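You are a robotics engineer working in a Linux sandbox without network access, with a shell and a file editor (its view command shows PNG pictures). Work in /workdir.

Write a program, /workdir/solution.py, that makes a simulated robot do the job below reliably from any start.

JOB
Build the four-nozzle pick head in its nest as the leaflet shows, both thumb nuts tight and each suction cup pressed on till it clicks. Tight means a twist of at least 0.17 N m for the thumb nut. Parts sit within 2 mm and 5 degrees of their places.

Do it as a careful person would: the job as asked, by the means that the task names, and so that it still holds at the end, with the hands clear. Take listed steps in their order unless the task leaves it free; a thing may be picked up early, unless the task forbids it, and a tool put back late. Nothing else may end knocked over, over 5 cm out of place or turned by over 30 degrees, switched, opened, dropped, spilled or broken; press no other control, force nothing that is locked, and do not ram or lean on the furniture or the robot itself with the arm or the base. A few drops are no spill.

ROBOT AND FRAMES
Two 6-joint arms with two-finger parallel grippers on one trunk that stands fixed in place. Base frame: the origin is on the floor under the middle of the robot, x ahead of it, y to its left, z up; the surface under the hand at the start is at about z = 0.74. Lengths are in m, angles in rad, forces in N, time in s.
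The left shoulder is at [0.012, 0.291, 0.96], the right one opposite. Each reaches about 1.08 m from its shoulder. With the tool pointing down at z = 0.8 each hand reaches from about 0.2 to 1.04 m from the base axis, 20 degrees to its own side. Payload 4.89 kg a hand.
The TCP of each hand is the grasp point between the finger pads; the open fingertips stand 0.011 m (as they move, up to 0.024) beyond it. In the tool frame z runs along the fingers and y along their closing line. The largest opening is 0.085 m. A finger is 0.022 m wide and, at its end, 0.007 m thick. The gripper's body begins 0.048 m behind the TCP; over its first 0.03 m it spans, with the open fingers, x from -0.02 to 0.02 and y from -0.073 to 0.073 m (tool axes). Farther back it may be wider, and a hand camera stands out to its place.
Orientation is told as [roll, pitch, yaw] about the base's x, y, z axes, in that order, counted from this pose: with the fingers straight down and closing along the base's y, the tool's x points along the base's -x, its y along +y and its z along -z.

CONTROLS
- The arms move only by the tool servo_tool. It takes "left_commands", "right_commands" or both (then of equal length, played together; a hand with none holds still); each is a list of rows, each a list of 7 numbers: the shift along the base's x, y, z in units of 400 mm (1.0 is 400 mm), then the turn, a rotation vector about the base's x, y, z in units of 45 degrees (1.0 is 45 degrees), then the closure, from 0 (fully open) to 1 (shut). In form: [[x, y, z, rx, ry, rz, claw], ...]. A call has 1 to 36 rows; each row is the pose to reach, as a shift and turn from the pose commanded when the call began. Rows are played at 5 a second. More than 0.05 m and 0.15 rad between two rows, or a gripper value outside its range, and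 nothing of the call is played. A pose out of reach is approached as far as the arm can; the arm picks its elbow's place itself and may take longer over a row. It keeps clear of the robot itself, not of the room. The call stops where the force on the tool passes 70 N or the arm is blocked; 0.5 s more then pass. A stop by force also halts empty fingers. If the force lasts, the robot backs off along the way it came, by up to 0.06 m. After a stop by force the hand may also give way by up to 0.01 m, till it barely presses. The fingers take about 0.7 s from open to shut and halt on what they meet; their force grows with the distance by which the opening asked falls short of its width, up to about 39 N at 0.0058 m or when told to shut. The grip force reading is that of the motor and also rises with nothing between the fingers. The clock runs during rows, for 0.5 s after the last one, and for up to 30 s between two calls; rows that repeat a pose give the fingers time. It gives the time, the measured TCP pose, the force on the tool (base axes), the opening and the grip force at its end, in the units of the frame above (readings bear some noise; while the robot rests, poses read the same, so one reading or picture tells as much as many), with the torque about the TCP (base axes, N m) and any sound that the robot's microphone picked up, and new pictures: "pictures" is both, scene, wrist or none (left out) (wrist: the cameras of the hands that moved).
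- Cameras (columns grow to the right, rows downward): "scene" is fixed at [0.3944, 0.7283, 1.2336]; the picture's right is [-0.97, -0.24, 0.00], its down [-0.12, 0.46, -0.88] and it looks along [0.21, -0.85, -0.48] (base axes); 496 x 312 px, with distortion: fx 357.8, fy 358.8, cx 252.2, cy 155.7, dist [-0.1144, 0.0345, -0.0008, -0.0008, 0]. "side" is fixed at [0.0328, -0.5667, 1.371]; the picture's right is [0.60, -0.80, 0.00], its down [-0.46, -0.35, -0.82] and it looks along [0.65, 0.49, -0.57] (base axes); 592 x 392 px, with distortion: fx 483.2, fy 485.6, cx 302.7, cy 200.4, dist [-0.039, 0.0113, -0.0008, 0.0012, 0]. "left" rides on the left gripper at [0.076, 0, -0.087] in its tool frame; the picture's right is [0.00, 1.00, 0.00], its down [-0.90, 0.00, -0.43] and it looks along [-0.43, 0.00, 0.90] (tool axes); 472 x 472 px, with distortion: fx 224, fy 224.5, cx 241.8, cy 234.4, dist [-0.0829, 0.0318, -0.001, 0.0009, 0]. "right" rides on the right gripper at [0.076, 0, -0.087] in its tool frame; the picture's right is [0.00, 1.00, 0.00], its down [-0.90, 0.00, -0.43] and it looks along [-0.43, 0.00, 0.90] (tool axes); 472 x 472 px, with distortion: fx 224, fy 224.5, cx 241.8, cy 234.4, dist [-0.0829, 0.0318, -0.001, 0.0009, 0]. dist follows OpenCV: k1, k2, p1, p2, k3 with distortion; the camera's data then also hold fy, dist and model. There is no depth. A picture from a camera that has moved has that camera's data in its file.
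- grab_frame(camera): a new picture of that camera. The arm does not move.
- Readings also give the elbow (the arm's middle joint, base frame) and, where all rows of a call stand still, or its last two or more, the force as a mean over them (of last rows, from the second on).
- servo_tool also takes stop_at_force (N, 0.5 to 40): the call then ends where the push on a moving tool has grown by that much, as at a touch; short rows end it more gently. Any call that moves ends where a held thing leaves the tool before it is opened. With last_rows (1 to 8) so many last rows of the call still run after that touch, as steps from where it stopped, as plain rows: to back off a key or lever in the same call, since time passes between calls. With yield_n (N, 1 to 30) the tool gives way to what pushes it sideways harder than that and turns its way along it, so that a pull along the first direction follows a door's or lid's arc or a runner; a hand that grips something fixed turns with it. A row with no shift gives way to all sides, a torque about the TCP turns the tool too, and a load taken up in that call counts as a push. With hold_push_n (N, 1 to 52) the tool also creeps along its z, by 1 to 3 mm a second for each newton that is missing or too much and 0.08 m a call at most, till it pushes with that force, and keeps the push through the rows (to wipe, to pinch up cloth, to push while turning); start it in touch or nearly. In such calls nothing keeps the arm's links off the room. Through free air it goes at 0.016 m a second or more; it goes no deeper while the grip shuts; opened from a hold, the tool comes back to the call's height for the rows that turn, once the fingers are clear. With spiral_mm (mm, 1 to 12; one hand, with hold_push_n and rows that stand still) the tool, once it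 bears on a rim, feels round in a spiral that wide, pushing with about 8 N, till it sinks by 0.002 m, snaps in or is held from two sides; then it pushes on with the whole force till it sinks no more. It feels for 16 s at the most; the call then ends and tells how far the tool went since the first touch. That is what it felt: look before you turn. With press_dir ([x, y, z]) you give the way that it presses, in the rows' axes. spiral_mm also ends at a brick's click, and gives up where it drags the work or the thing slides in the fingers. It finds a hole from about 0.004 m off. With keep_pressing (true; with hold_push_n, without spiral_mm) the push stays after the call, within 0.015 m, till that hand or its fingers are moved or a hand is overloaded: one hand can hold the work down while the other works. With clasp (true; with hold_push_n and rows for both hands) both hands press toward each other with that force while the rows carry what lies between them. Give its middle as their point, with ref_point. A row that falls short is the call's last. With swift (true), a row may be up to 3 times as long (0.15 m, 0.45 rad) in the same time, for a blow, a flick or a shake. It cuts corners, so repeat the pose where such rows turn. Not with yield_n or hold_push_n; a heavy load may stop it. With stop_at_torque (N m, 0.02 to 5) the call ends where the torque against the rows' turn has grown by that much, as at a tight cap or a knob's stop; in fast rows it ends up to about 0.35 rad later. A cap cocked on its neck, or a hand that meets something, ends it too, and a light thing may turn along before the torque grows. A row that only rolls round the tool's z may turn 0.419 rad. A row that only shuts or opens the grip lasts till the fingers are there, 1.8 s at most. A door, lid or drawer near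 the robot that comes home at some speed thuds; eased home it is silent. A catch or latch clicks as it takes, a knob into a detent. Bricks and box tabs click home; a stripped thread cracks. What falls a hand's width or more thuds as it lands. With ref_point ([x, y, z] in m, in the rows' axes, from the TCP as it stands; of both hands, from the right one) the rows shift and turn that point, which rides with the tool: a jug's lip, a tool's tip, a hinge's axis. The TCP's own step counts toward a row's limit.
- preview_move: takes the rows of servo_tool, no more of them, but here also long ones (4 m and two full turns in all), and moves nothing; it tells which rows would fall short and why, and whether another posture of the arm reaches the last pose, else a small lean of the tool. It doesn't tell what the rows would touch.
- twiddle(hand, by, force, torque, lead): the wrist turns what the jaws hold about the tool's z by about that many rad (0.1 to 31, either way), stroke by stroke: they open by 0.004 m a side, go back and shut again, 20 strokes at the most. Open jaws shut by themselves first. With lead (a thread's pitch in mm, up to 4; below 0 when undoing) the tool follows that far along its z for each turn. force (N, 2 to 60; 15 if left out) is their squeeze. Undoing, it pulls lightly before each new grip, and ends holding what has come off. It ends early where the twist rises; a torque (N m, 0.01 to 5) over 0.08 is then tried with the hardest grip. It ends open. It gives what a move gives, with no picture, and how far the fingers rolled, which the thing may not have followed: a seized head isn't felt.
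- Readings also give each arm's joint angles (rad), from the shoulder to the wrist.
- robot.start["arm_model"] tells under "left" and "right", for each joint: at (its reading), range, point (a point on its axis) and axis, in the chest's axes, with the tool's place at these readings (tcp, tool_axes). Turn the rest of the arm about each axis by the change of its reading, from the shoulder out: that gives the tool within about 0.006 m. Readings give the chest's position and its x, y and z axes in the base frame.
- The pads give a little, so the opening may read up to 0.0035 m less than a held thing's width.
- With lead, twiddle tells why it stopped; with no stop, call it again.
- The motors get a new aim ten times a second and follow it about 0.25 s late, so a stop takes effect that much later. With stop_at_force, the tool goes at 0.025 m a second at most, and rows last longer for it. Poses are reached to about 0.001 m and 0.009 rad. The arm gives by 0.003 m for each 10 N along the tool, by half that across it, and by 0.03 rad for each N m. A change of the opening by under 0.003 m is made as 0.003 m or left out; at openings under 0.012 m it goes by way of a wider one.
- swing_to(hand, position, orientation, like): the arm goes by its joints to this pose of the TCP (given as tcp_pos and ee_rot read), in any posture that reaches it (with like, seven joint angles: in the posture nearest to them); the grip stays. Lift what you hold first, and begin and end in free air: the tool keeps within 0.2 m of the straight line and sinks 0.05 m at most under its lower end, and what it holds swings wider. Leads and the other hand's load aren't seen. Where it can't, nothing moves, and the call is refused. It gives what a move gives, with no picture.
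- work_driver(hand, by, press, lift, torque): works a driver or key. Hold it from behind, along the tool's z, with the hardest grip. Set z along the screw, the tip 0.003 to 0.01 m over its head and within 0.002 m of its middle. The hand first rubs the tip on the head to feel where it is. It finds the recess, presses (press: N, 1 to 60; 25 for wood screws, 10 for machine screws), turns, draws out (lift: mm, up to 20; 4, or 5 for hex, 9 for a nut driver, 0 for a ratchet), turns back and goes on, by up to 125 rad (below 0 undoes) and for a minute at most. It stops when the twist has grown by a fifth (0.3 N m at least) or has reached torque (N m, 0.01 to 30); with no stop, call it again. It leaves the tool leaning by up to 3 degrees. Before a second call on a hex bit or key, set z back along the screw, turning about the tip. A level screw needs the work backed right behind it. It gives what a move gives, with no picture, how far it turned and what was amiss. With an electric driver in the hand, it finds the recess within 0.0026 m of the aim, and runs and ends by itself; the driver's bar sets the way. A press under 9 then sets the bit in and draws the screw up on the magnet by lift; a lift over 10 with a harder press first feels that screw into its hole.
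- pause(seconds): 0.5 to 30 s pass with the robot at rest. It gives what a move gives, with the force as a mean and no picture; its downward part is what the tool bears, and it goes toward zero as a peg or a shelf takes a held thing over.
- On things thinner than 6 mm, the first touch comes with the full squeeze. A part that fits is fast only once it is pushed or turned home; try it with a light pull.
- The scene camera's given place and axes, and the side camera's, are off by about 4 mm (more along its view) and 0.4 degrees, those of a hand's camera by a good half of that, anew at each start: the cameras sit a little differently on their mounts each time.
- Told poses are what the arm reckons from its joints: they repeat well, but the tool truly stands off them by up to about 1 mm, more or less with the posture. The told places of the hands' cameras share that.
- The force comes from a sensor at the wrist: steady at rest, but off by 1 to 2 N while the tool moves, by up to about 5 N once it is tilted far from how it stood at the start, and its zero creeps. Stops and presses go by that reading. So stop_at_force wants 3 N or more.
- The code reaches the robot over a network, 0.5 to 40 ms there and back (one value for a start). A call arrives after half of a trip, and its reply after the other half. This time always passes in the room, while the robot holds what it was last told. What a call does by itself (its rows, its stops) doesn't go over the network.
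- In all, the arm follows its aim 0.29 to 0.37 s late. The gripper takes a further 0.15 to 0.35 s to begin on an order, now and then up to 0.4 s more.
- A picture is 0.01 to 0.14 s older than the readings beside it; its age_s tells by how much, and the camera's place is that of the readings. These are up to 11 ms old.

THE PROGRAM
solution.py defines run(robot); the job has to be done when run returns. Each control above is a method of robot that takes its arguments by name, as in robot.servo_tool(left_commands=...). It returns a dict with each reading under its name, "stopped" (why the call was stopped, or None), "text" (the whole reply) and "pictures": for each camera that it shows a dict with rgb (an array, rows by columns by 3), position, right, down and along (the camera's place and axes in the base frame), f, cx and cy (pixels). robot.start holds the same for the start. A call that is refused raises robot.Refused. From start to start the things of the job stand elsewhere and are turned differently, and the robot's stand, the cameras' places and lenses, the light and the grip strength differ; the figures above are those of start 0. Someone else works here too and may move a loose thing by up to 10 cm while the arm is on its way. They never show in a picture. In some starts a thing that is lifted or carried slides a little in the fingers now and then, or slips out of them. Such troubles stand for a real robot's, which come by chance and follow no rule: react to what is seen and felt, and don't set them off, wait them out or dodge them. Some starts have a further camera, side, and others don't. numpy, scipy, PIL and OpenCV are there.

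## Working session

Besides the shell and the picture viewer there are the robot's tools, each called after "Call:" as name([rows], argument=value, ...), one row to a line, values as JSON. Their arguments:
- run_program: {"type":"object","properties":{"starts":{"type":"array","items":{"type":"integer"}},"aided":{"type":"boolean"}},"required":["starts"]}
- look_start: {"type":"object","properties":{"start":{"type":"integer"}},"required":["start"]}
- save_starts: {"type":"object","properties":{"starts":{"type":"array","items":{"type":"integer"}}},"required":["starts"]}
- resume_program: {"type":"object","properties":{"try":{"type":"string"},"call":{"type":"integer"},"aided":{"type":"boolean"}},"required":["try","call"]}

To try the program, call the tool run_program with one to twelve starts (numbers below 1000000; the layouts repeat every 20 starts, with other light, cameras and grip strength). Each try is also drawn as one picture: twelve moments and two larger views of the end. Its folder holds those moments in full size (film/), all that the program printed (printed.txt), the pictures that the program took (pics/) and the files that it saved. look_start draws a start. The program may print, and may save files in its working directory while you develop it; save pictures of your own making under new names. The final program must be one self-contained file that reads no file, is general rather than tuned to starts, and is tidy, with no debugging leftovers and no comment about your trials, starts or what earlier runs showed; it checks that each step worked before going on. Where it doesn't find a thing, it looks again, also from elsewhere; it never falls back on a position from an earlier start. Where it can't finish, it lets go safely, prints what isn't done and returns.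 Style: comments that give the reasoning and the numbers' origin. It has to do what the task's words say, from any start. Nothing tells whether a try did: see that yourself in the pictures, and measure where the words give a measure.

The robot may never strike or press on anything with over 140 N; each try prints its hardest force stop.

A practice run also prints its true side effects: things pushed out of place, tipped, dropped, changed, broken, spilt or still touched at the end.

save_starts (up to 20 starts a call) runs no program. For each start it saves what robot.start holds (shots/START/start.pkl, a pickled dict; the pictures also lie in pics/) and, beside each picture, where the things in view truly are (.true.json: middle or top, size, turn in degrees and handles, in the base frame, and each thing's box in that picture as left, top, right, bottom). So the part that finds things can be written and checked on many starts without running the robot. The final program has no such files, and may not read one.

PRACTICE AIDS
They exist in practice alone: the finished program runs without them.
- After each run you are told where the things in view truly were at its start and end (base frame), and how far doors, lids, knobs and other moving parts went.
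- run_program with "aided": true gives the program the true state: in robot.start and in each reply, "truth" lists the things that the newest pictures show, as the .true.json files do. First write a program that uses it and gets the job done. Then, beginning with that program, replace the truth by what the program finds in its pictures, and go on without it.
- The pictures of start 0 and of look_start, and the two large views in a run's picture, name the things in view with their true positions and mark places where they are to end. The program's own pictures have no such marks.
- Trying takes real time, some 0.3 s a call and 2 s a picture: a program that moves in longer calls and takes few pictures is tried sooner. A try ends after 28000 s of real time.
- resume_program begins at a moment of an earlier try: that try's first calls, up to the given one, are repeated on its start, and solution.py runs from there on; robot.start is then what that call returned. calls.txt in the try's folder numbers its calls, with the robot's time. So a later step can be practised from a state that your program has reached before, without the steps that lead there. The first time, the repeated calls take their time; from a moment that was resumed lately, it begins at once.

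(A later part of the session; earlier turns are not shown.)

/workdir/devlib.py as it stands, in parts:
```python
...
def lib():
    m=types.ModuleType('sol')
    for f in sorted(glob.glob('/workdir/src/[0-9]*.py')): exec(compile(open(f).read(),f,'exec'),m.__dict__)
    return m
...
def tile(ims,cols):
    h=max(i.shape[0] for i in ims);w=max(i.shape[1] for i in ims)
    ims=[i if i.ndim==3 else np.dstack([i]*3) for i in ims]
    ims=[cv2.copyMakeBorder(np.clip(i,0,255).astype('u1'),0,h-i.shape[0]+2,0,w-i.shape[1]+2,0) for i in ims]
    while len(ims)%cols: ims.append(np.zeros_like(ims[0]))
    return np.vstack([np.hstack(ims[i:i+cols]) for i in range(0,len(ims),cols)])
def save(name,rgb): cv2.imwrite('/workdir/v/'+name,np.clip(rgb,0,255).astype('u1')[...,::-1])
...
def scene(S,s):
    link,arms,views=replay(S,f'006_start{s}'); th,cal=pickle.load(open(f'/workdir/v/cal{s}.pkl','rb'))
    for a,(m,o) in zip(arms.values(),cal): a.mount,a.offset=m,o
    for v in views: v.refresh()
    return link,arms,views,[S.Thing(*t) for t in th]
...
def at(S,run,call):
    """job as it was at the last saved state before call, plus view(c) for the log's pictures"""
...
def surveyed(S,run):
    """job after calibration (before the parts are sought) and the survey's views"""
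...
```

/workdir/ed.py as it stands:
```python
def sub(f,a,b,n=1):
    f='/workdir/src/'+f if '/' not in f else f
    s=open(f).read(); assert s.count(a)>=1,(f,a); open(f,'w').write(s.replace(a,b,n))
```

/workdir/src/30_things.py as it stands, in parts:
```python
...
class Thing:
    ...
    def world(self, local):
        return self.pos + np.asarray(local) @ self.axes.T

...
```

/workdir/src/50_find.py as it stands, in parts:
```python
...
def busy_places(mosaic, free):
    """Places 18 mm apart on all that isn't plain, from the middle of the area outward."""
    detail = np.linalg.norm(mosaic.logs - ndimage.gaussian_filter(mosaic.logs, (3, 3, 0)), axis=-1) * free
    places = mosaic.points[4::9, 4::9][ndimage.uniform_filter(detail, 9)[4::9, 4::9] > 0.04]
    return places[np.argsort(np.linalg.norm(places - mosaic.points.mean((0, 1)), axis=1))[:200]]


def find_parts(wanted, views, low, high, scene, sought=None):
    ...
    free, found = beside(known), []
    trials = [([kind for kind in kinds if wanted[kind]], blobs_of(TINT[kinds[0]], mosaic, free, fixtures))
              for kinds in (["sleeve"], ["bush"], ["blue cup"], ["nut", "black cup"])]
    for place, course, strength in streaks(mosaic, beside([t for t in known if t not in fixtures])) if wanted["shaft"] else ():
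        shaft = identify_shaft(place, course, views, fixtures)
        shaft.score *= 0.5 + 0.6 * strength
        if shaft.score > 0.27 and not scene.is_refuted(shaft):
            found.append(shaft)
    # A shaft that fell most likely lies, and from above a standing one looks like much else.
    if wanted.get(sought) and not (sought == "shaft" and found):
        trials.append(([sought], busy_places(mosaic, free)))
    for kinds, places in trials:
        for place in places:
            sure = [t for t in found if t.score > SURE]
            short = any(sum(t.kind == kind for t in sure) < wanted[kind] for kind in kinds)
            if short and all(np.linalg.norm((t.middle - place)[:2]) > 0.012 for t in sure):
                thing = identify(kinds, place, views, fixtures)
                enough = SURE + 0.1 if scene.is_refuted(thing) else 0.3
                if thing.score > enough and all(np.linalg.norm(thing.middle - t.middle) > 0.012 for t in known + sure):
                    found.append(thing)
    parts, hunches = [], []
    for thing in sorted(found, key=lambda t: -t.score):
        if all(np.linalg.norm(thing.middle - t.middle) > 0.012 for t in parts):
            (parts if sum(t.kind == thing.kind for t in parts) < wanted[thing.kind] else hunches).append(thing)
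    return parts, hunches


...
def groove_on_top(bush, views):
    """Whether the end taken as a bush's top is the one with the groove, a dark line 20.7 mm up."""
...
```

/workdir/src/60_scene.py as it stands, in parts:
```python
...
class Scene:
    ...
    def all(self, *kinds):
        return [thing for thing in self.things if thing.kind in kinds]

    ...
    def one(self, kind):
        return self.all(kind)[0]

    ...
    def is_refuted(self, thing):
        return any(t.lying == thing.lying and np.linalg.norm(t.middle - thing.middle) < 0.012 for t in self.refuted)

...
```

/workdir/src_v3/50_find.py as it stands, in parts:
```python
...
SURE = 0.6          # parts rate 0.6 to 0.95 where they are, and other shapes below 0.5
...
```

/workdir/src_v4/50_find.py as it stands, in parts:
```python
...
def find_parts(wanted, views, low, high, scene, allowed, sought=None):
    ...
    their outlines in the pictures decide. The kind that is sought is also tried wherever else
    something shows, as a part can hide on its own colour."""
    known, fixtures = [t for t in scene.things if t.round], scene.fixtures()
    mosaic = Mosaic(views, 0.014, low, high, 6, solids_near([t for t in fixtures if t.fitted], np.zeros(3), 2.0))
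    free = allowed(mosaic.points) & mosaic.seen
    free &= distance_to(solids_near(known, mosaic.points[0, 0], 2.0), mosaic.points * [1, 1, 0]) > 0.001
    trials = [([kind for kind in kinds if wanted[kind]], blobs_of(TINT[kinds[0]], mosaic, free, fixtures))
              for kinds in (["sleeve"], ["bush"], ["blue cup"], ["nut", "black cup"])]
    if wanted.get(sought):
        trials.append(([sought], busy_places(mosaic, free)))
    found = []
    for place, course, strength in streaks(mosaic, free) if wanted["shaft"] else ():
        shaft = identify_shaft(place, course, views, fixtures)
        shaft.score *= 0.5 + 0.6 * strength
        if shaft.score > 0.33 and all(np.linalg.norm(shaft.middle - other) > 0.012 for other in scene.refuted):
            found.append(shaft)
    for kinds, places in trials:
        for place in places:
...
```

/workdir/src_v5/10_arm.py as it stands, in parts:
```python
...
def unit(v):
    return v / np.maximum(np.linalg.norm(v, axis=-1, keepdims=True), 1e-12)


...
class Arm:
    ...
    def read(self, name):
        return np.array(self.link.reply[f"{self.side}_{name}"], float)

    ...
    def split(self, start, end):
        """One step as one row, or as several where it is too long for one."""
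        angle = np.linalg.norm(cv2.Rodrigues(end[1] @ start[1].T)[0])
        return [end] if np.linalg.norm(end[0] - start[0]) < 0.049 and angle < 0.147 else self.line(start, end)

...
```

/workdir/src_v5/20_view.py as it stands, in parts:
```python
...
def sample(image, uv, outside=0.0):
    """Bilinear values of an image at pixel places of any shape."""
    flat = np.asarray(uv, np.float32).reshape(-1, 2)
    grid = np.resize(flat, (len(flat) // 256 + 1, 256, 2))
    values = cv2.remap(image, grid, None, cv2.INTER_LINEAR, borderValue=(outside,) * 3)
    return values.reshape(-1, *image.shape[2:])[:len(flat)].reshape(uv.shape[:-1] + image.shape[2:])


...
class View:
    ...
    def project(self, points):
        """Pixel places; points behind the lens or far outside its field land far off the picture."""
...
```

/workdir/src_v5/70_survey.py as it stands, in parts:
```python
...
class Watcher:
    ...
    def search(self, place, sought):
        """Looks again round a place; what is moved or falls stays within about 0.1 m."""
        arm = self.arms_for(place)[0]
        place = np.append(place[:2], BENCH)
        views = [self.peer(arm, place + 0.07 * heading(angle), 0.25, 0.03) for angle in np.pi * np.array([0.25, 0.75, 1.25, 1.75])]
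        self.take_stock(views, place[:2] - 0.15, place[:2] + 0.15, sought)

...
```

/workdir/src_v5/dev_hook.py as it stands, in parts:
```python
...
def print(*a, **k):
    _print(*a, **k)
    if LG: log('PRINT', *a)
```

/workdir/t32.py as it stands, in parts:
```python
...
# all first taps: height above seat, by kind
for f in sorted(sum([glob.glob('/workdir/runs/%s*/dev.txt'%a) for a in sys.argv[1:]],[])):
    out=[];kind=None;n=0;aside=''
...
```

```bash
cd /workdir && cat > e1.py <<'EOF'
from ed import sub
sub('50_find.py','''ndimage.uniform_filter(detail, 9)[4::9, 4::9] > 0.04]''','''ndimage.uniform_filter(detail, 9)[4::9, 4::9] > 0.025]''')
sub('50_find.py','''axis=1))[:200]]''','''axis=1))[:400]]''')
sub('50_find.py','''    # A shaft that fell most likely lies, and from above a standing one looks like much else.
    if wanted.get(sought) and not (sought == "shaft" and found):
''','''    if wanted.get(sought):
''')
sub('50_find.py','''                enough = SURE + 0.1 if scene.is_refuted(thing) else 0.3
''','''                # From above, much else looks a little like a standing shaft.
                enough = SURE + 0.1 if scene.is_refuted(thing) else 0.48 if thing.kind == "shaft" else 0.3
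''')
EOF
python3 e1.py; sed -n 283,325p src/50_find.py
```

```text
    return places[np.argsort(np.linalg.norm(places - mosaic.points.mean((0, 1)), axis=1))[:400]]


def find_parts(wanted, views, low, high, scene, sought=None):
    """Up to wanted[kind] loose parts of each kind in an area, and the runners-up. Colour blobs give the
    candidates, and their outlines in the pictures decide. The kind that is sought is also tried
    wherever else something shows, as a part can hide on its own colour."""
    known, fixtures = [t for t in scene.things if t.round], scene.fixtures()
    mosaic = Mosaic(views, 0.014, low, high, 6, solids_near([t for t in fixtures if t.fitted], np.zeros(3), 2.0))

    def beside(things):
        apart = distance_to(solids_near(things, mosaic.points[0, 0], 2.0), mosaic.points * [1, 1, 0]) > 0.001
        return apart & mosaic.seen & scene.open_bench(mosaic.points)

    free, found = beside(known), []
    trials = [([kind for kind in kinds if wanted[kind]], blobs_of(TINT[kinds[0]], mosaic, free, fixtures))
              for kinds in (["sleeve"], ["bush"], ["blue cup"], ["nut", "black cup"])]
    for place, course, strength in streaks(mosaic, beside([t for t in known if t not in fixtures])) if wanted["shaft"] else ():
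        shaft = identify_shaft(place, course, views, fixtures)
        shaft.score *= 0.5 + 0.6 * strength
        if shaft.score > 0.27 and not scene.is_refuted(shaft):
            found.append(shaft)
    if wanted.get(sought):
        trials.append(([sought], busy_places(mosaic, free)))
    for kinds, places in trials:
        for place in places:
            sure = [t for t in found if t.score > SURE]
            short = any(sum(t.kind == kind for t in sure) < wanted[kind] for kind in kinds)
            if short and all(np.linalg.norm((t.middle - place)[:2]) > 0.012 for t in sure):
                thing = identify(kinds, place, views, fixtures)
                # From above, much else looks a little like a standing shaft.
                enough = SURE + 0.1 if scene.is_refuted(thing) else 0.48 if thing.kind == "shaft" else 0.3
                if thing.score > enough and all(np.linalg.norm(thing.middle - t.middle) > 0.012 for t in known + sure):
                    found.append(thing)
    parts, hunches = [], []
    for thing in sorted(found, key=lambda t: -t.score):
        if all(np.linalg.norm(thing.middle - t.middle) > 0.012 for t in parts):
            (parts if sum(t.kind == thing.kind for t in parts) < wanted[thing.kind] else hunches).append(thing)
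    return parts, hunches


def settle(kind, views, low, high, scene):
    """Finds a flat thing in an area: level on the bench or, as the block or the bar may have fallen,
```

```bash
cd /workdir && ls v | head -80; ls *.md notes* 2>/dev/null; cat > t46.py <<'EOF'
from devlib import *
import sys
S=lib(); ims=[]
for run in sys.argv[1:]:
    job,views=surveyed(S,run); lf=job.scene.leaflets[0]
    x,h=np.meshgrid(np.arange(-.215,.215,.0006),np.arange(.29,0,-.0006))
    up=S.unit(np.array([0,S.LEAFLET_LEAN,1.]))
    P=lf.world(np.stack([x,h*up[1],h*up[2]],-1))
    best=np.zeros(x.shape); im=np.zeros(x.shape+(3,),'f4')
    for v in views:
        uv=v.project(P); w=S.sample(v.clear,uv)/np.linalg.norm(P-v.place,axis=-1)**2*np.abs(S.unit(v.place-P)@lf.axes@np.array([0,-up[2],up[1]]))
        c=S.sample(v.rgb.astype('f4'),uv); m=w>best; im[m]=c[m]; best=np.maximum(best,w)
    ims.append(im)
save('a.png',tile(ims,2))
EOF
python3 t46.py 022_start3001 022_start3005 022_start3012 022_start3016
```

```text
0_left.png
0_right.png
0_scene.png
0_side.png
T.pkl
a.png
a.txt
b.png
b.txt
cal.pkl
cal0.pkl
cal1.pkl
cal11.pkl
cal14.pkl
cal15.pkl
cal16.pkl
cal2.pkl
cal3.pkl
cal4.pkl
cal5.pkl
cal6.pkl
cal8.pkl
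drops.pkl
neg0.pkl
neg1.pkl
neg11.pkl
neg14.pkl
neg15.pkl
neg16.pkl
neg2.pkl
neg3.pkl
neg4.pkl
neg5.pkl
neg6.pkl
neg8.pkl
o1.txt
o2.txt
par.pkl
parts0.pkl
parts1.pkl
parts11.pkl
parts14.pkl
parts15.pkl
parts16.pkl
parts2.pkl
parts3.pkl
parts4.pkl
parts5.pkl
parts6.pkl
parts8.pkl
rows.pkl
side_0.png
side_1.png
side_2.png
side_3.png
side_4.png
t8a.txt
t8b.txt
```

View /workdir/v/a.png

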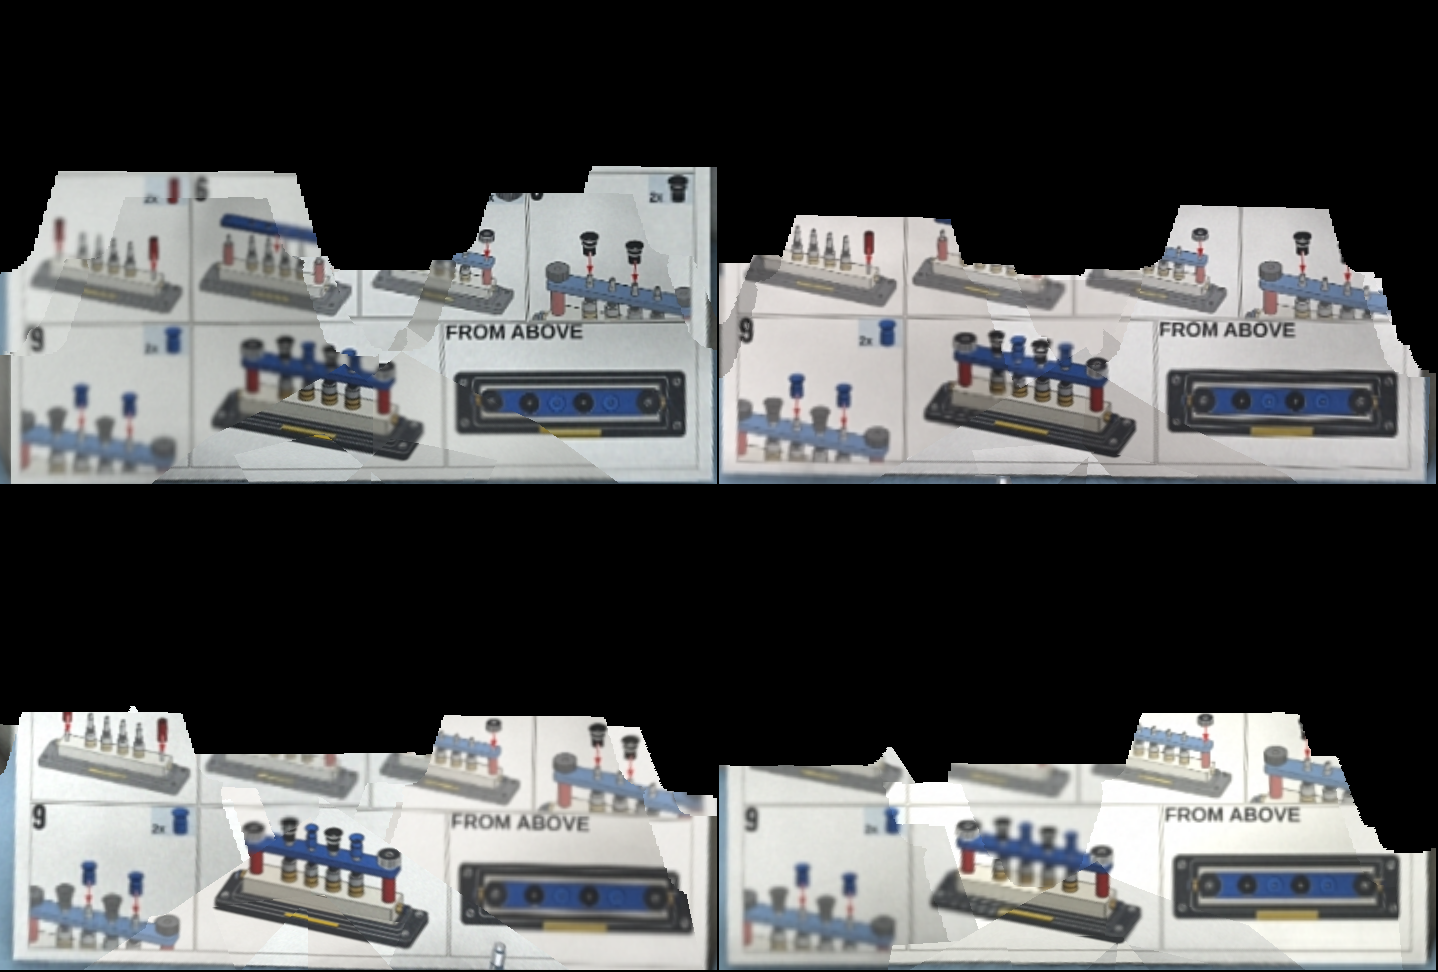

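```bash
cd /workdir; ls runs/002_start0/ runs/002_start0/pics runs/003_start0/pics | head -60
```

```text
runs/002_start0/:
calls.txt
film
film.png
pics
printed.txt
solution.py

runs/002_start0/pics:
000_left.json
000_left.png
000_right.json
000_right.png
000_scene.json
000_scene.png
000_side.json
000_side.png
003_left.json
003_left.png
005_left.json
005_left.png
008_left.json
008_left.png
010_left.json
010_left.png
012_left.json
012_left.png
016_left.json
016_left.png
018_left.json
018_left.png
021_left.json
021_left.png
023_left.json
023_left.png
025_left.json
025_left.png

runs/003_start0/pics:
000_left.json
000_left.png
000_right.json
000_right.png
000_scene.json
000_scene.png
000_side.json
000_side.png
003_left.json
003_left.png
006_left.json
006_left.png
008_left.json
008_left.png
010_left.json
010_left.png
013_left.json
013_left.png
015_left.json
015_left.png
018_left.json
```

```bash
cd /workdir && cat > t47.py <<'EOF'
from devlib import *
import sys,re
S=lib(); ims=[]
for d in sorted(sum([glob.glob('runs/%s*/dev.txt'%a) for a in sys.argv[1:]],[])):
    txt=open(d).read(); run=d.split('/')[1]; n=len(re.findall('ASIDE bush',txt))
    m=re.search(r'#(\d+) \d+s ==== STEP 6',txt)
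    if not m or not n: continue
    c=int(m[1]); job,views,L=at(S,run,c); v=views(c,c)[0]; b=job.scene.one('block')
    u=v.project(b.world([0,0,.03])); im=cv2.getRectSubPix(v.rgb,(130,44),(float(u[0]),float(u[1]))); im=cv2.resize(im[::-1,::-1],None,fx=4,fy=4,interpolation=cv2.INTER_CUBIC)
    cv2.putText(im,'%s %d'%(run,n),(4,14),0,0.5,(255,0,0),1); ims.append(im)
    print(run,[bool(S.groove_on_top(t,[v])) for t in job.scene.all('bush')]); del L
save('a.png',tile(ims,3))
EOF
python3 t47.py 020 022 019
```

```text
019_start103 [True, True, True, True]
019_start104 [True, True, True, True]
019_start106 [True, True, True, True]
019_start108 [True, True, True, True]
019_start2005 [True, True, True, True]
019_start2014 [True, True, True, True]
020_start1102 [True, True, True, True]
020_start1115 [True, True, True, True]
020_start2001 [True, True, True, True]
020_start2005 [True, True, True, True]
020_start2008 [True, True, True, True]
020_start2010 [True, True, True, False]
022_start3001 [True, True, True, True]
022_start3005 [True, True, True, True]
022_start3012 [True, True, False, True]
```

View /workdir/v/a.png

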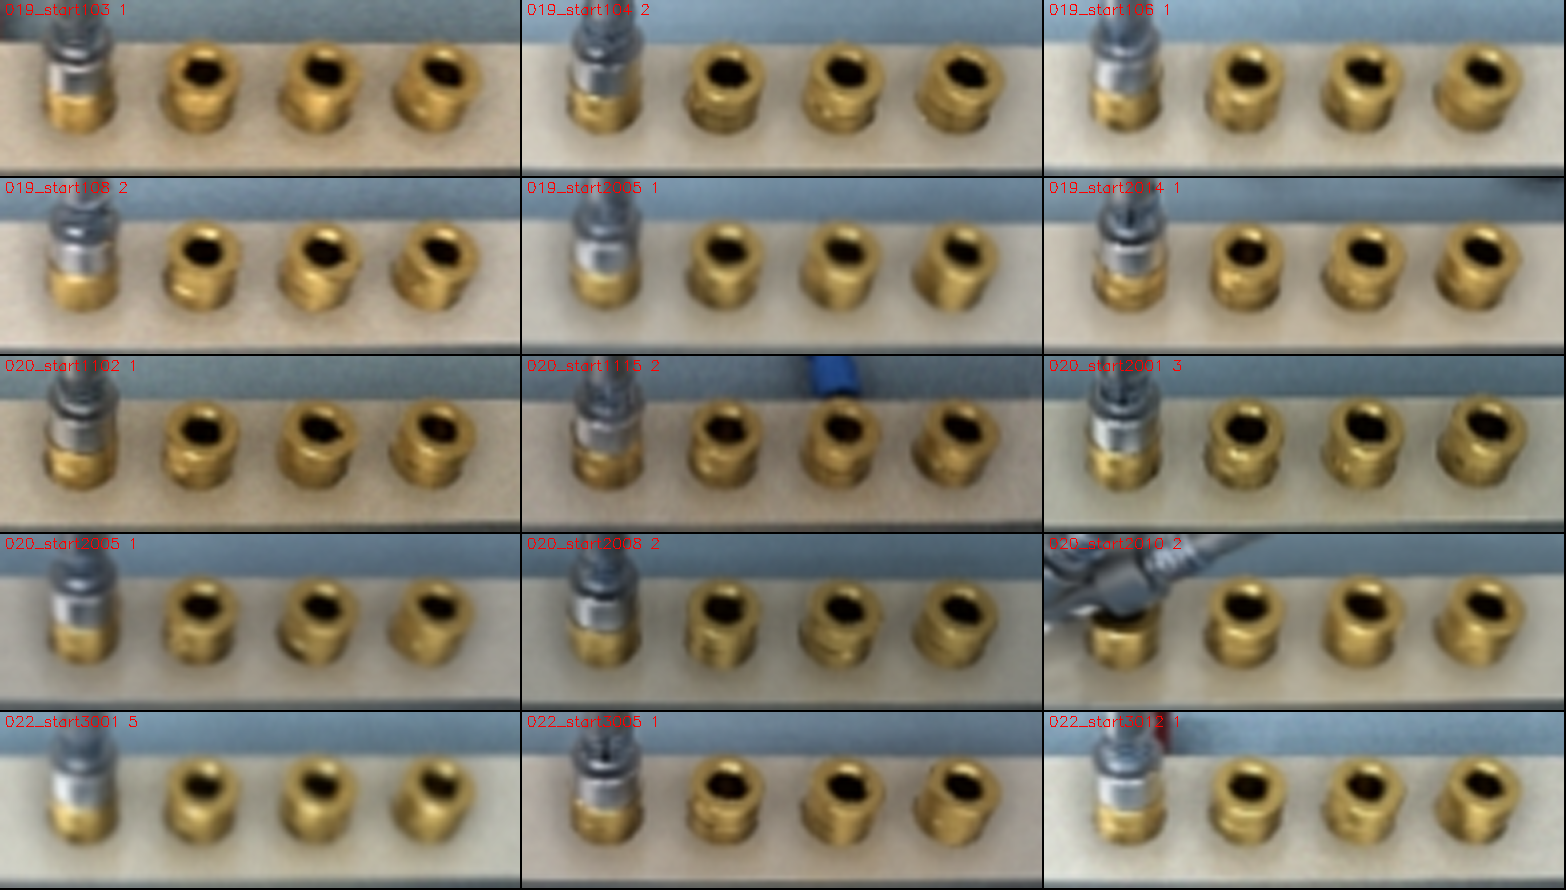

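```bash
cd /workdir && cat build.sh && wc -l src/*.py && ls runs | tail -20
```

```text
#!/bin/bash
# build.sh [exp file]: dev build
cd /workdir; cat src/[0-9]*.py src/dev_hook.py $1 > solution.py; python3 -m py_compile solution.py
    11 src/00_head.py
   222 src/10_arm.py
   108 src/20_view.py
   220 src/30_things.py
   122 src/40_fit.py
   367 src/50_find.py
   144 src/60_scene.py
   201 src/65_plan.py
   188 src/70_survey.py
   368 src/80_job.py
    42 src/dev_hook.py
  1993 total
019_start2005
019_start2014
019_start2017
020_start107
020_start1102
020_start1107
020_start1115
020_start2001
020_start2005
020_start2008
020_start2010
020_start2013
020_start2016
021_start2005
022_start3001
022_start3005
022_start3010
022_start3012
022_start3016
022_start3019
```

```bash
cd /workdir && cat src/00_head.py src/10_arm.py src/20_view.py
```

```text
import contextlib
import functools
import itertools
import re

import cv2
import numpy as np
from scipy import ndimage
from scipy.optimize import least_squares
from scipy.spatial.transform import Rotation

# ---------------------------------------------------------------- arm and gripper

TOOL_DOWN = np.diag([-1.0, 1.0, -1.0])      # the tool's axes at zero roll, pitch and yaw
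UP = np.array([0.0, 0.0, 1.0])
FULL_GAP = 0.0853

# Link lengths, from robot.start["arm_model"] turned back to zero readings.
SIDE_OFFSET, UPPER_ARM, FOREARM, WRIST_LINK, HAND_LENGTH = 0.134, 0.425, 0.392, 0.100, 0.242


class Setback(Exception):
    """A step did not work out; whoever catches this looks again and tries anew."""


def unit(v):
    return v / np.maximum(np.linalg.norm(v, axis=-1, keepdims=True), 1e-12)


def cross(a, b):
    return np.array([a[1] * b[2] - a[2] * b[1], a[2] * b[0] - a[0] * b[2], a[0] * b[1] - a[1] * b[0]])


def wrap(angle, period=2 * np.pi):
    return (angle + period / 2) % period - period / 2


def turn(rotvec):
    return cv2.Rodrigues(np.asarray(rotvec, float))[0]


def heading(angle):
    return np.array([np.cos(angle), np.sin(angle), 0.0])


def swing_onto(a, b):
    """The shortest turn, as a rotation vector, that takes direction a to direction b."""
    normal = cross(a, b)
    return unit(normal) * np.arctan2(np.linalg.norm(normal), a @ b)


def tool_axes(yaw, tilt=0.0):
    """The tool turned by yaw and leaning about its closing line; tilt > 0 lifts the camera."""
    return turn(UP * yaw) @ turn([0.0, tilt, 0.0]) @ TOOL_DOWN


def tip_reach(gap):
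    """How far the fingertips stand beyond the TCP: they swing on 57.5 mm parallel links,
    from 11 mm when open to 24 mm when shut."""
    return np.sqrt(0.0575 ** 2 - (gap / 2 - 0.0057) ** 2) - 0.0333


def hand_boxes(gap):
    """The hand's outline as boxes (x from, x to, y from, y to, z from, z to) in the tool frame:
    pads, their backing, knuckles and links, then body, flange, connector box and camera."""
    half, tip = gap / 2, tip_reach(gap)
    finger = [(-0.011, 0.011, half, half + 0.008, tip - 0.038, tip),
              (-0.008, 0.008, half + 0.008, half + 0.013, tip - 0.038, tip - 0.006),
              (-0.014, 0.014, half, half + 0.022, tip - 0.050, tip - 0.038),
              (-0.020, 0.020, half / 2, half + 0.033, tip - 0.075, tip - 0.044),
              (-0.020, 0.020, 0.0, 0.055 + half / 2, -0.095, -0.048)]
    mirrored = [(a, b, -d, -c, e, f) for a, b, c, d, e, f in finger]
    return np.array(finger + mirrored + [(-0.038, 0.038, -0.038, 0.038, -0.200, -0.100),
                                         (-0.056, -0.030, -0.018, 0.018, -0.125, -0.082),
                                         (0.062, 0.100, -0.016, 0.016, -0.120, -0.084)])


class Link:
    """The connection to the robot; it keeps the newest readings for both arms."""

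    def __init__(self, robot):
        self.robot, self.reply = robot, robot.start

    def call(self, control, **arguments):
        reply = getattr(self.robot, control)(**arguments)
        if "clock" in reply:
            self.reply = reply
        return reply

    def heard(self, *sounds):
        """Whether the microphone picked up one of these sounds in the last call."""
        return any(sound in line for line in re.findall(r"heard: (.*)", self.reply["text"]) for sound in sounds)


class Arm:
    """One arm. Its poses are in the work frame: the told pose plus `offset`, which the
    calibration finds so that both arms agree on where the bench and the nest are."""

    def __init__(self, link, side):
        start = link.robot.start
        self.link, self.side = link, side
        self.sign = 1.0 if side == "left" else -1.0
        self.base = np.add(start["chest position"], start["arm_model"][side]["point"][0])
        self.offset = np.zeros(3)
        self.mount = np.zeros(6)            # the camera's turn and shift from its told place
        self.camera_bias = []               # told camera place less the one the told TCP implies
        self.take_over()

    def read(self, name):
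        return np.array(self.link.reply[f"{self.side}_{name}"], float)

    pos = property(lambda self: self.read("tcp_pos") + self.offset)
    axes = property(lambda self: Rotation.from_euler("xyz", self.read("ee_rot")).as_matrix() @ TOOL_DOWN)
    gap = property(lambda self: float(self.read("finger_gap")))
    force = property(lambda self: self.read("contact_force"))
    aim = property(lambda self: (self.told_aim + self.offset, self.aim_axes))

    def posture(self, pos, axes):
        """Elbow-up inverse kinematics: spare reach, the last joint's angle, the elbow, the first
        wrist joint, the wrist's centre and the direction of the parallel joint axes."""
        wrist = pos - HAND_LENGTH * axes[:, 2]
        w = wrist - self.base
        swing = np.arctan2(w[1], w[0]) + np.arcsin(self.sign * SIDE_OFFSET / max(np.hypot(w[0], w[1]), 0.14))
        out, across = heading(swing), heading(swing + np.pi / 2)
        link = unit(cross(axes[:, 2], across))
        w = w - WRIST_LINK * link
        far, high = w @ out, w[2]
        span = np.hypot(far, high)
        bend = np.arccos(np.clip((span ** 2 - UPPER_ARM ** 2 - FOREARM ** 2) / (2 * UPPER_ARM * FOREARM), -1, 1))
        lean = np.arctan2(far, high) - np.arctan2(FOREARM * np.sin(bend), UPPER_ARM + FOREARM * np.cos(bend))
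        elbow = self.base + UPPER_ARM * (np.sin(lean) * out + np.cos(lean) * UP)
        roll = np.arctan2(cross(axes[:, 0], link) @ axes[:, 2], -link @ axes[:, 0])
        spare = min(UPPER_ARM + FOREARM - span, span - 0.2)
        return spare, roll, elbow, self.base + far * out + high * UP, wrist, across

    def reaches(self, pos, axes, spare=0.004):
        """The last joint ends at 3.05 rad; 2.85 leaves room for corrections."""
        left, roll = self.posture(pos, axes)[:2]
        return left > spare and abs(roll) < 2.85

    # Rows count from the commanded pose, which is not told. The joints stick and slip by about
    # 0.5 mm round it, so it is reckoned from the rows sent, and readings only mend it on average.

    def take_over(self):
        """Goes on from how hand and fingers stand, after a control that moved them by itself."""
        self.closure = float(np.clip(1 - self.gap / FULL_GAP, 0, 1))
        self.lose_track()

    def lose_track(self, turned=True):
        self.told_aim, self.sightings = self.read("tcp_pos"), 0
        if turned:
            self.aim_axes = self.axes

    def arrived(self, pose, free):
        self.told_aim, self.aim_axes = pose[0] - self.offset, pose[1]
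        if free:
            miss = self.read("tcp_pos") - self.told_aim
            twist = Rotation.from_matrix(self.axes @ self.aim_axes.T).as_rotvec()
            if np.linalg.norm(miss) > 0.0025 or np.linalg.norm(twist) > 0.02:
                self.sightings = 0
            self.sightings += 1
            share = max(1 / self.sightings, 0.15)
            self.told_aim = self.told_aim + share * miss
            self.aim_axes = turn(twist * (share if np.linalg.norm(twist) > 0.012 else 0.1)) @ self.aim_axes

    def line(self, start, end, speed=1.0, count=None):
        """Poses along an eased straight line. The wrist rolls the way that stays inside its range."""
        swing = swing_onto(start[1][:, 2], end[1][:, 2])
        spin = Rotation.from_matrix((turn(swing) @ start[1]).T @ end[1]).as_rotvec()[2]
        spin += 2 * np.pi * np.round((self.posture(*end)[1] - self.posture(*start)[1] - spin) / (2 * np.pi))
        # The easing peaks at 1.25 times the mean step; rows may be 0.05 m and 0.15 rad apart.
        need = max(np.linalg.norm(end[0] - start[0]) / 0.038, np.hypot(np.linalg.norm(swing), spin) / 0.115)
        count = count or max(1, int(np.ceil(need / speed)))
        s = np.arange(1, count + 1) / count
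        s = s - 0.25 * np.sin(2 * np.pi * s) / (2 * np.pi)
        return [(start[0] + k * (end[0] - start[0]), turn(k * swing) @ start[1] @ turn(UP * k * spin)) for k in s]

    def split(self, start, end):
        """One step as one row, or as several where it is too long for one."""
        angle = np.linalg.norm(cv2.Rodrigues(end[1] @ start[1].T)[0])
        return [end] if np.linalg.norm(end[0] - start[0]) < 0.049 and angle < 0.147 else self.line(start, end)

    def rows(self, poses):
        pos, axes = self.aim
        return {f"{self.side}_commands": [
            [*map(float, (p - pos) / 0.4),
             *map(float, Rotation.from_matrix(a @ axes.T).as_rotvec() / (np.pi / 4)), self.closure]
            for p, a in poses]}

    def play(self, poses, free=True, **options):
        """Plays poses, 20 rows a call so that none turns by half a turn. Returns why it stopped.
        `free` says that the move ends in free air."""
        poses = [pose for a, b in zip([self.aim] + poses, poses) for pose in self.split(a, b)]
        for i in range(0, len(poses), 20):
            part = poses[i:i + 20]
            turning = not np.allclose(part[-1][1], self.aim_axes, atol=0.01)
            stopped = self.link.call("servo_tool", **self.rows(part), **options)["stopped"]
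            if stopped or "hold_push_n" in options:
                self.lose_track(turning)
                return stopped
            self.arrived(part[-1], free)
        return None

    def move(self, pos=None, axes=None, speed=1.0, **options):
        end = (self.aim[0] if pos is None else np.asarray(pos, float), self.aim_axes if axes is None else axes)
        return self.play(self.line(self.aim, end, speed), **options)

    def shift(self, by, speed=1.0, **options):
        return self.move(self.aim[0] + by, None, speed, **options)

    def stay(self, rows=1, **options):
        return self.play([self.aim] * rows, free=False, **options)

    def set_gap(self, gap):
        self.closure = float(np.clip(1 - gap / FULL_GAP, 0, 1))
        self.stay()


def move_both(arms, ends):
    """Both hands at once, for the survey."""
    count = max(len(arm.line(arm.aim, end)) for arm, end in zip(arms, ends))
    lines = [arm.line(arm.aim, end, count=count) for arm, end in zip(arms, ends)]
    for i in range(0, count, 20):
        rows = {}
        for arm, line in zip(arms, lines):
            rows.update(arm.rows(line[i:i + 20]))
        stopped = arms[0].link.call("servo_tool", **rows)["stopped"]
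        for arm, line in zip(arms, lines):
            arm.lose_track() if stopped else arm.arrived(line[i:i + 20][-1], True)
        if stopped:
            return


# ---------------------------------------------------------------- pictures

BENCH = 0.740
CAMERA_PLACE = np.array([0.0756, 0.0, -0.0868])     # in the tool frame
CAMERA_AXES = np.array([[0.0, -0.9029, -0.4299], [1.0, 0.0, 0.0], [0.0, -0.4299, 0.9029]])  # right, down, along
BOX_CORNERS = np.array([[i, j, k] for i in (0, 1) for j in (2, 3) for k in (4, 5)])


def ramp(x, low, high):
    return np.clip((x - low) / (high - low), 0, 1)


def sample(image, uv, outside=0.0):
    """Bilinear values of an image at pixel places of any shape."""
    flat = np.asarray(uv, np.float32).reshape(-1, 2)
    grid = np.resize(flat, (len(flat) // 256 + 1, 256, 2))
    values = cv2.remap(image, grid, None, cv2.INTER_LINEAR, borderValue=(outside,) * 3)
    return values.reshape(-1, *image.shape[2:])[:len(flat)].reshape(uv.shape[:-1] + image.shape[2:])


def fill_hull(image, uv, value=1):
    hull = cv2.convexHull(np.round(np.clip(uv, -5000, 5000) * 16).astype(np.int32))
    cv2.fillConvexPoly(image, hull, value, cv2.LINE_8, 4)


class View:
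    """One picture of a hand camera, with its geometry and its colours relative to the bench."""

    def __init__(self, arm, picture):
        self.arm, self.gap = arm, arm.gap
        self.rgb = np.ascontiguousarray(picture["rgb"], np.uint8)
        self.focal = np.array([picture["f"], picture.get("fy", picture["f"])], float)
        self.middle = np.array([picture["cx"], picture["cy"]], float)
        self.dist = np.array(picture.get("dist", np.zeros(5)), float)
        self.told_axes = Rotation.from_matrix(np.array([picture[k] for k in ("right", "down", "along")]).T).as_matrix()
        # The told camera places carry one steady shift against the told TCP, which is taken out.
        self.told_place = np.array(picture["position"], float)
        self.tool_axes = self.told_axes @ CAMERA_AXES.T
        arm.camera_bias.append(self.told_place - self.tool_axes @ CAMERA_PLACE - arm.read("tcp_pos"))
        self.refresh()
        self.clear = self.beside_hand()
        self.read_colours()

    def refresh(self):
        """Applies the arm's present calibration."""
        arm = self.arm
        told = self.told_place - np.mean(arm.camera_bias[:16], axis=0) + arm.offset
        self.tool_pos = told - self.tool_axes @ CAMERA_PLACE
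        self.axes = self.told_axes @ turn(arm.mount[:3])
        self.place = told + self.tool_axes @ arm.mount[3:]

    def project(self, points):
        """Pixel places; points behind the lens or far outside its field land far off the picture."""
        p = (points - self.place) @ self.axes
        depth = np.maximum(p[..., 2], 1e-3)
        x, y = np.clip(p[..., 0] / depth, -3, 3), np.clip(p[..., 1] / depth, -3, 3)
        k1, k2, p1, p2, _ = self.dist
        r2 = x * x + y * y
        k = 1 + r2 * (k1 + k2 * r2)
        bent = np.stack([x * k + 2 * p1 * x * y + p2 * (r2 + 2 * x * x),
                         y * k + p1 * (r2 + 2 * y * y) + 2 * p2 * x * y], -1)
        return bent * self.focal + self.middle

    def normals(self, points, out, up):
        """Outward normals, in the picture, of edges that run square to `out` and `up`."""
        uv = self.project(points)
        normals = unit(self.project(points + 1e-4 * np.cross(up, out)) - uv)[:, ::-1] * [1, -1]
        return normals * np.sign(np.sum((self.project(points + 1e-4 * out) - uv) * normals, 1))[:, None]

    def scale(self, point):
        """Pixels per metre at a point."""
        return self.focal[0] / max((point - self.place) @ self.axes[:, 2], 0.01)

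    def sees(self, points):
        return sample(self.clear, self.project(np.asarray(points, float))) > 0.99

    def beside_hand(self):
        """1 where the picture shows the room, 0 on the hand. The margin covers the camera's mount
        being unknown at first."""
        hand = np.zeros(self.rgb.shape[:2], np.uint8)
        for box in hand_boxes(self.gap)[:10]:
            fill_hull(hand, self.project(self.tool_pos + box[BOX_CORNERS] @ self.tool_axes.T))
        margin = 2 if self.arm.mount.any() else 10
        hand = cv2.dilate(hand, cv2.getStructuringElement(cv2.MORPH_ELLIPSE, (2 * margin + 1,) * 2))
        hand[[0, 1, -2, -1]] = hand[:, [0, 1, -2, -1]] = 1
        return (1 - hand).astype(np.float32)

    def read_colours(self):
        """Log ratios to the bench's light blue, which take out exposure and colour cast:
        `light` (green), `red` (red over green) and `blue` (blue over green)."""
        logs = np.log(cv2.GaussianBlur(self.rgb.astype(np.float32), (0, 0), 0.6) + 6)
        light, red, blue = logs[..., 1], logs[..., 0] - logs[..., 1], logs[..., 2] - logs[..., 1]
        bench = (self.clear > 0) & (blue - red > 0.17) & (blue - red < 0.65) & (blue > 0.02) & (light > np.log(60))
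        if bench.sum() < 2000:
            bench = self.clear > 0
        self.logs = np.dstack([c - np.median(c[bench]) for c in (light, red, blue)])


def look(arm):
    return View(arm, arm.link.call("grab_frame", camera=arm.side)["pictures"][arm.side])


def camera_at(place, yaw, tilt=0.0):
    """The tool pose that puts the camera at a place."""
    axes = tool_axes(yaw, tilt)
    return np.asarray(place, float) - axes @ CAMERA_PLACE, axes
```

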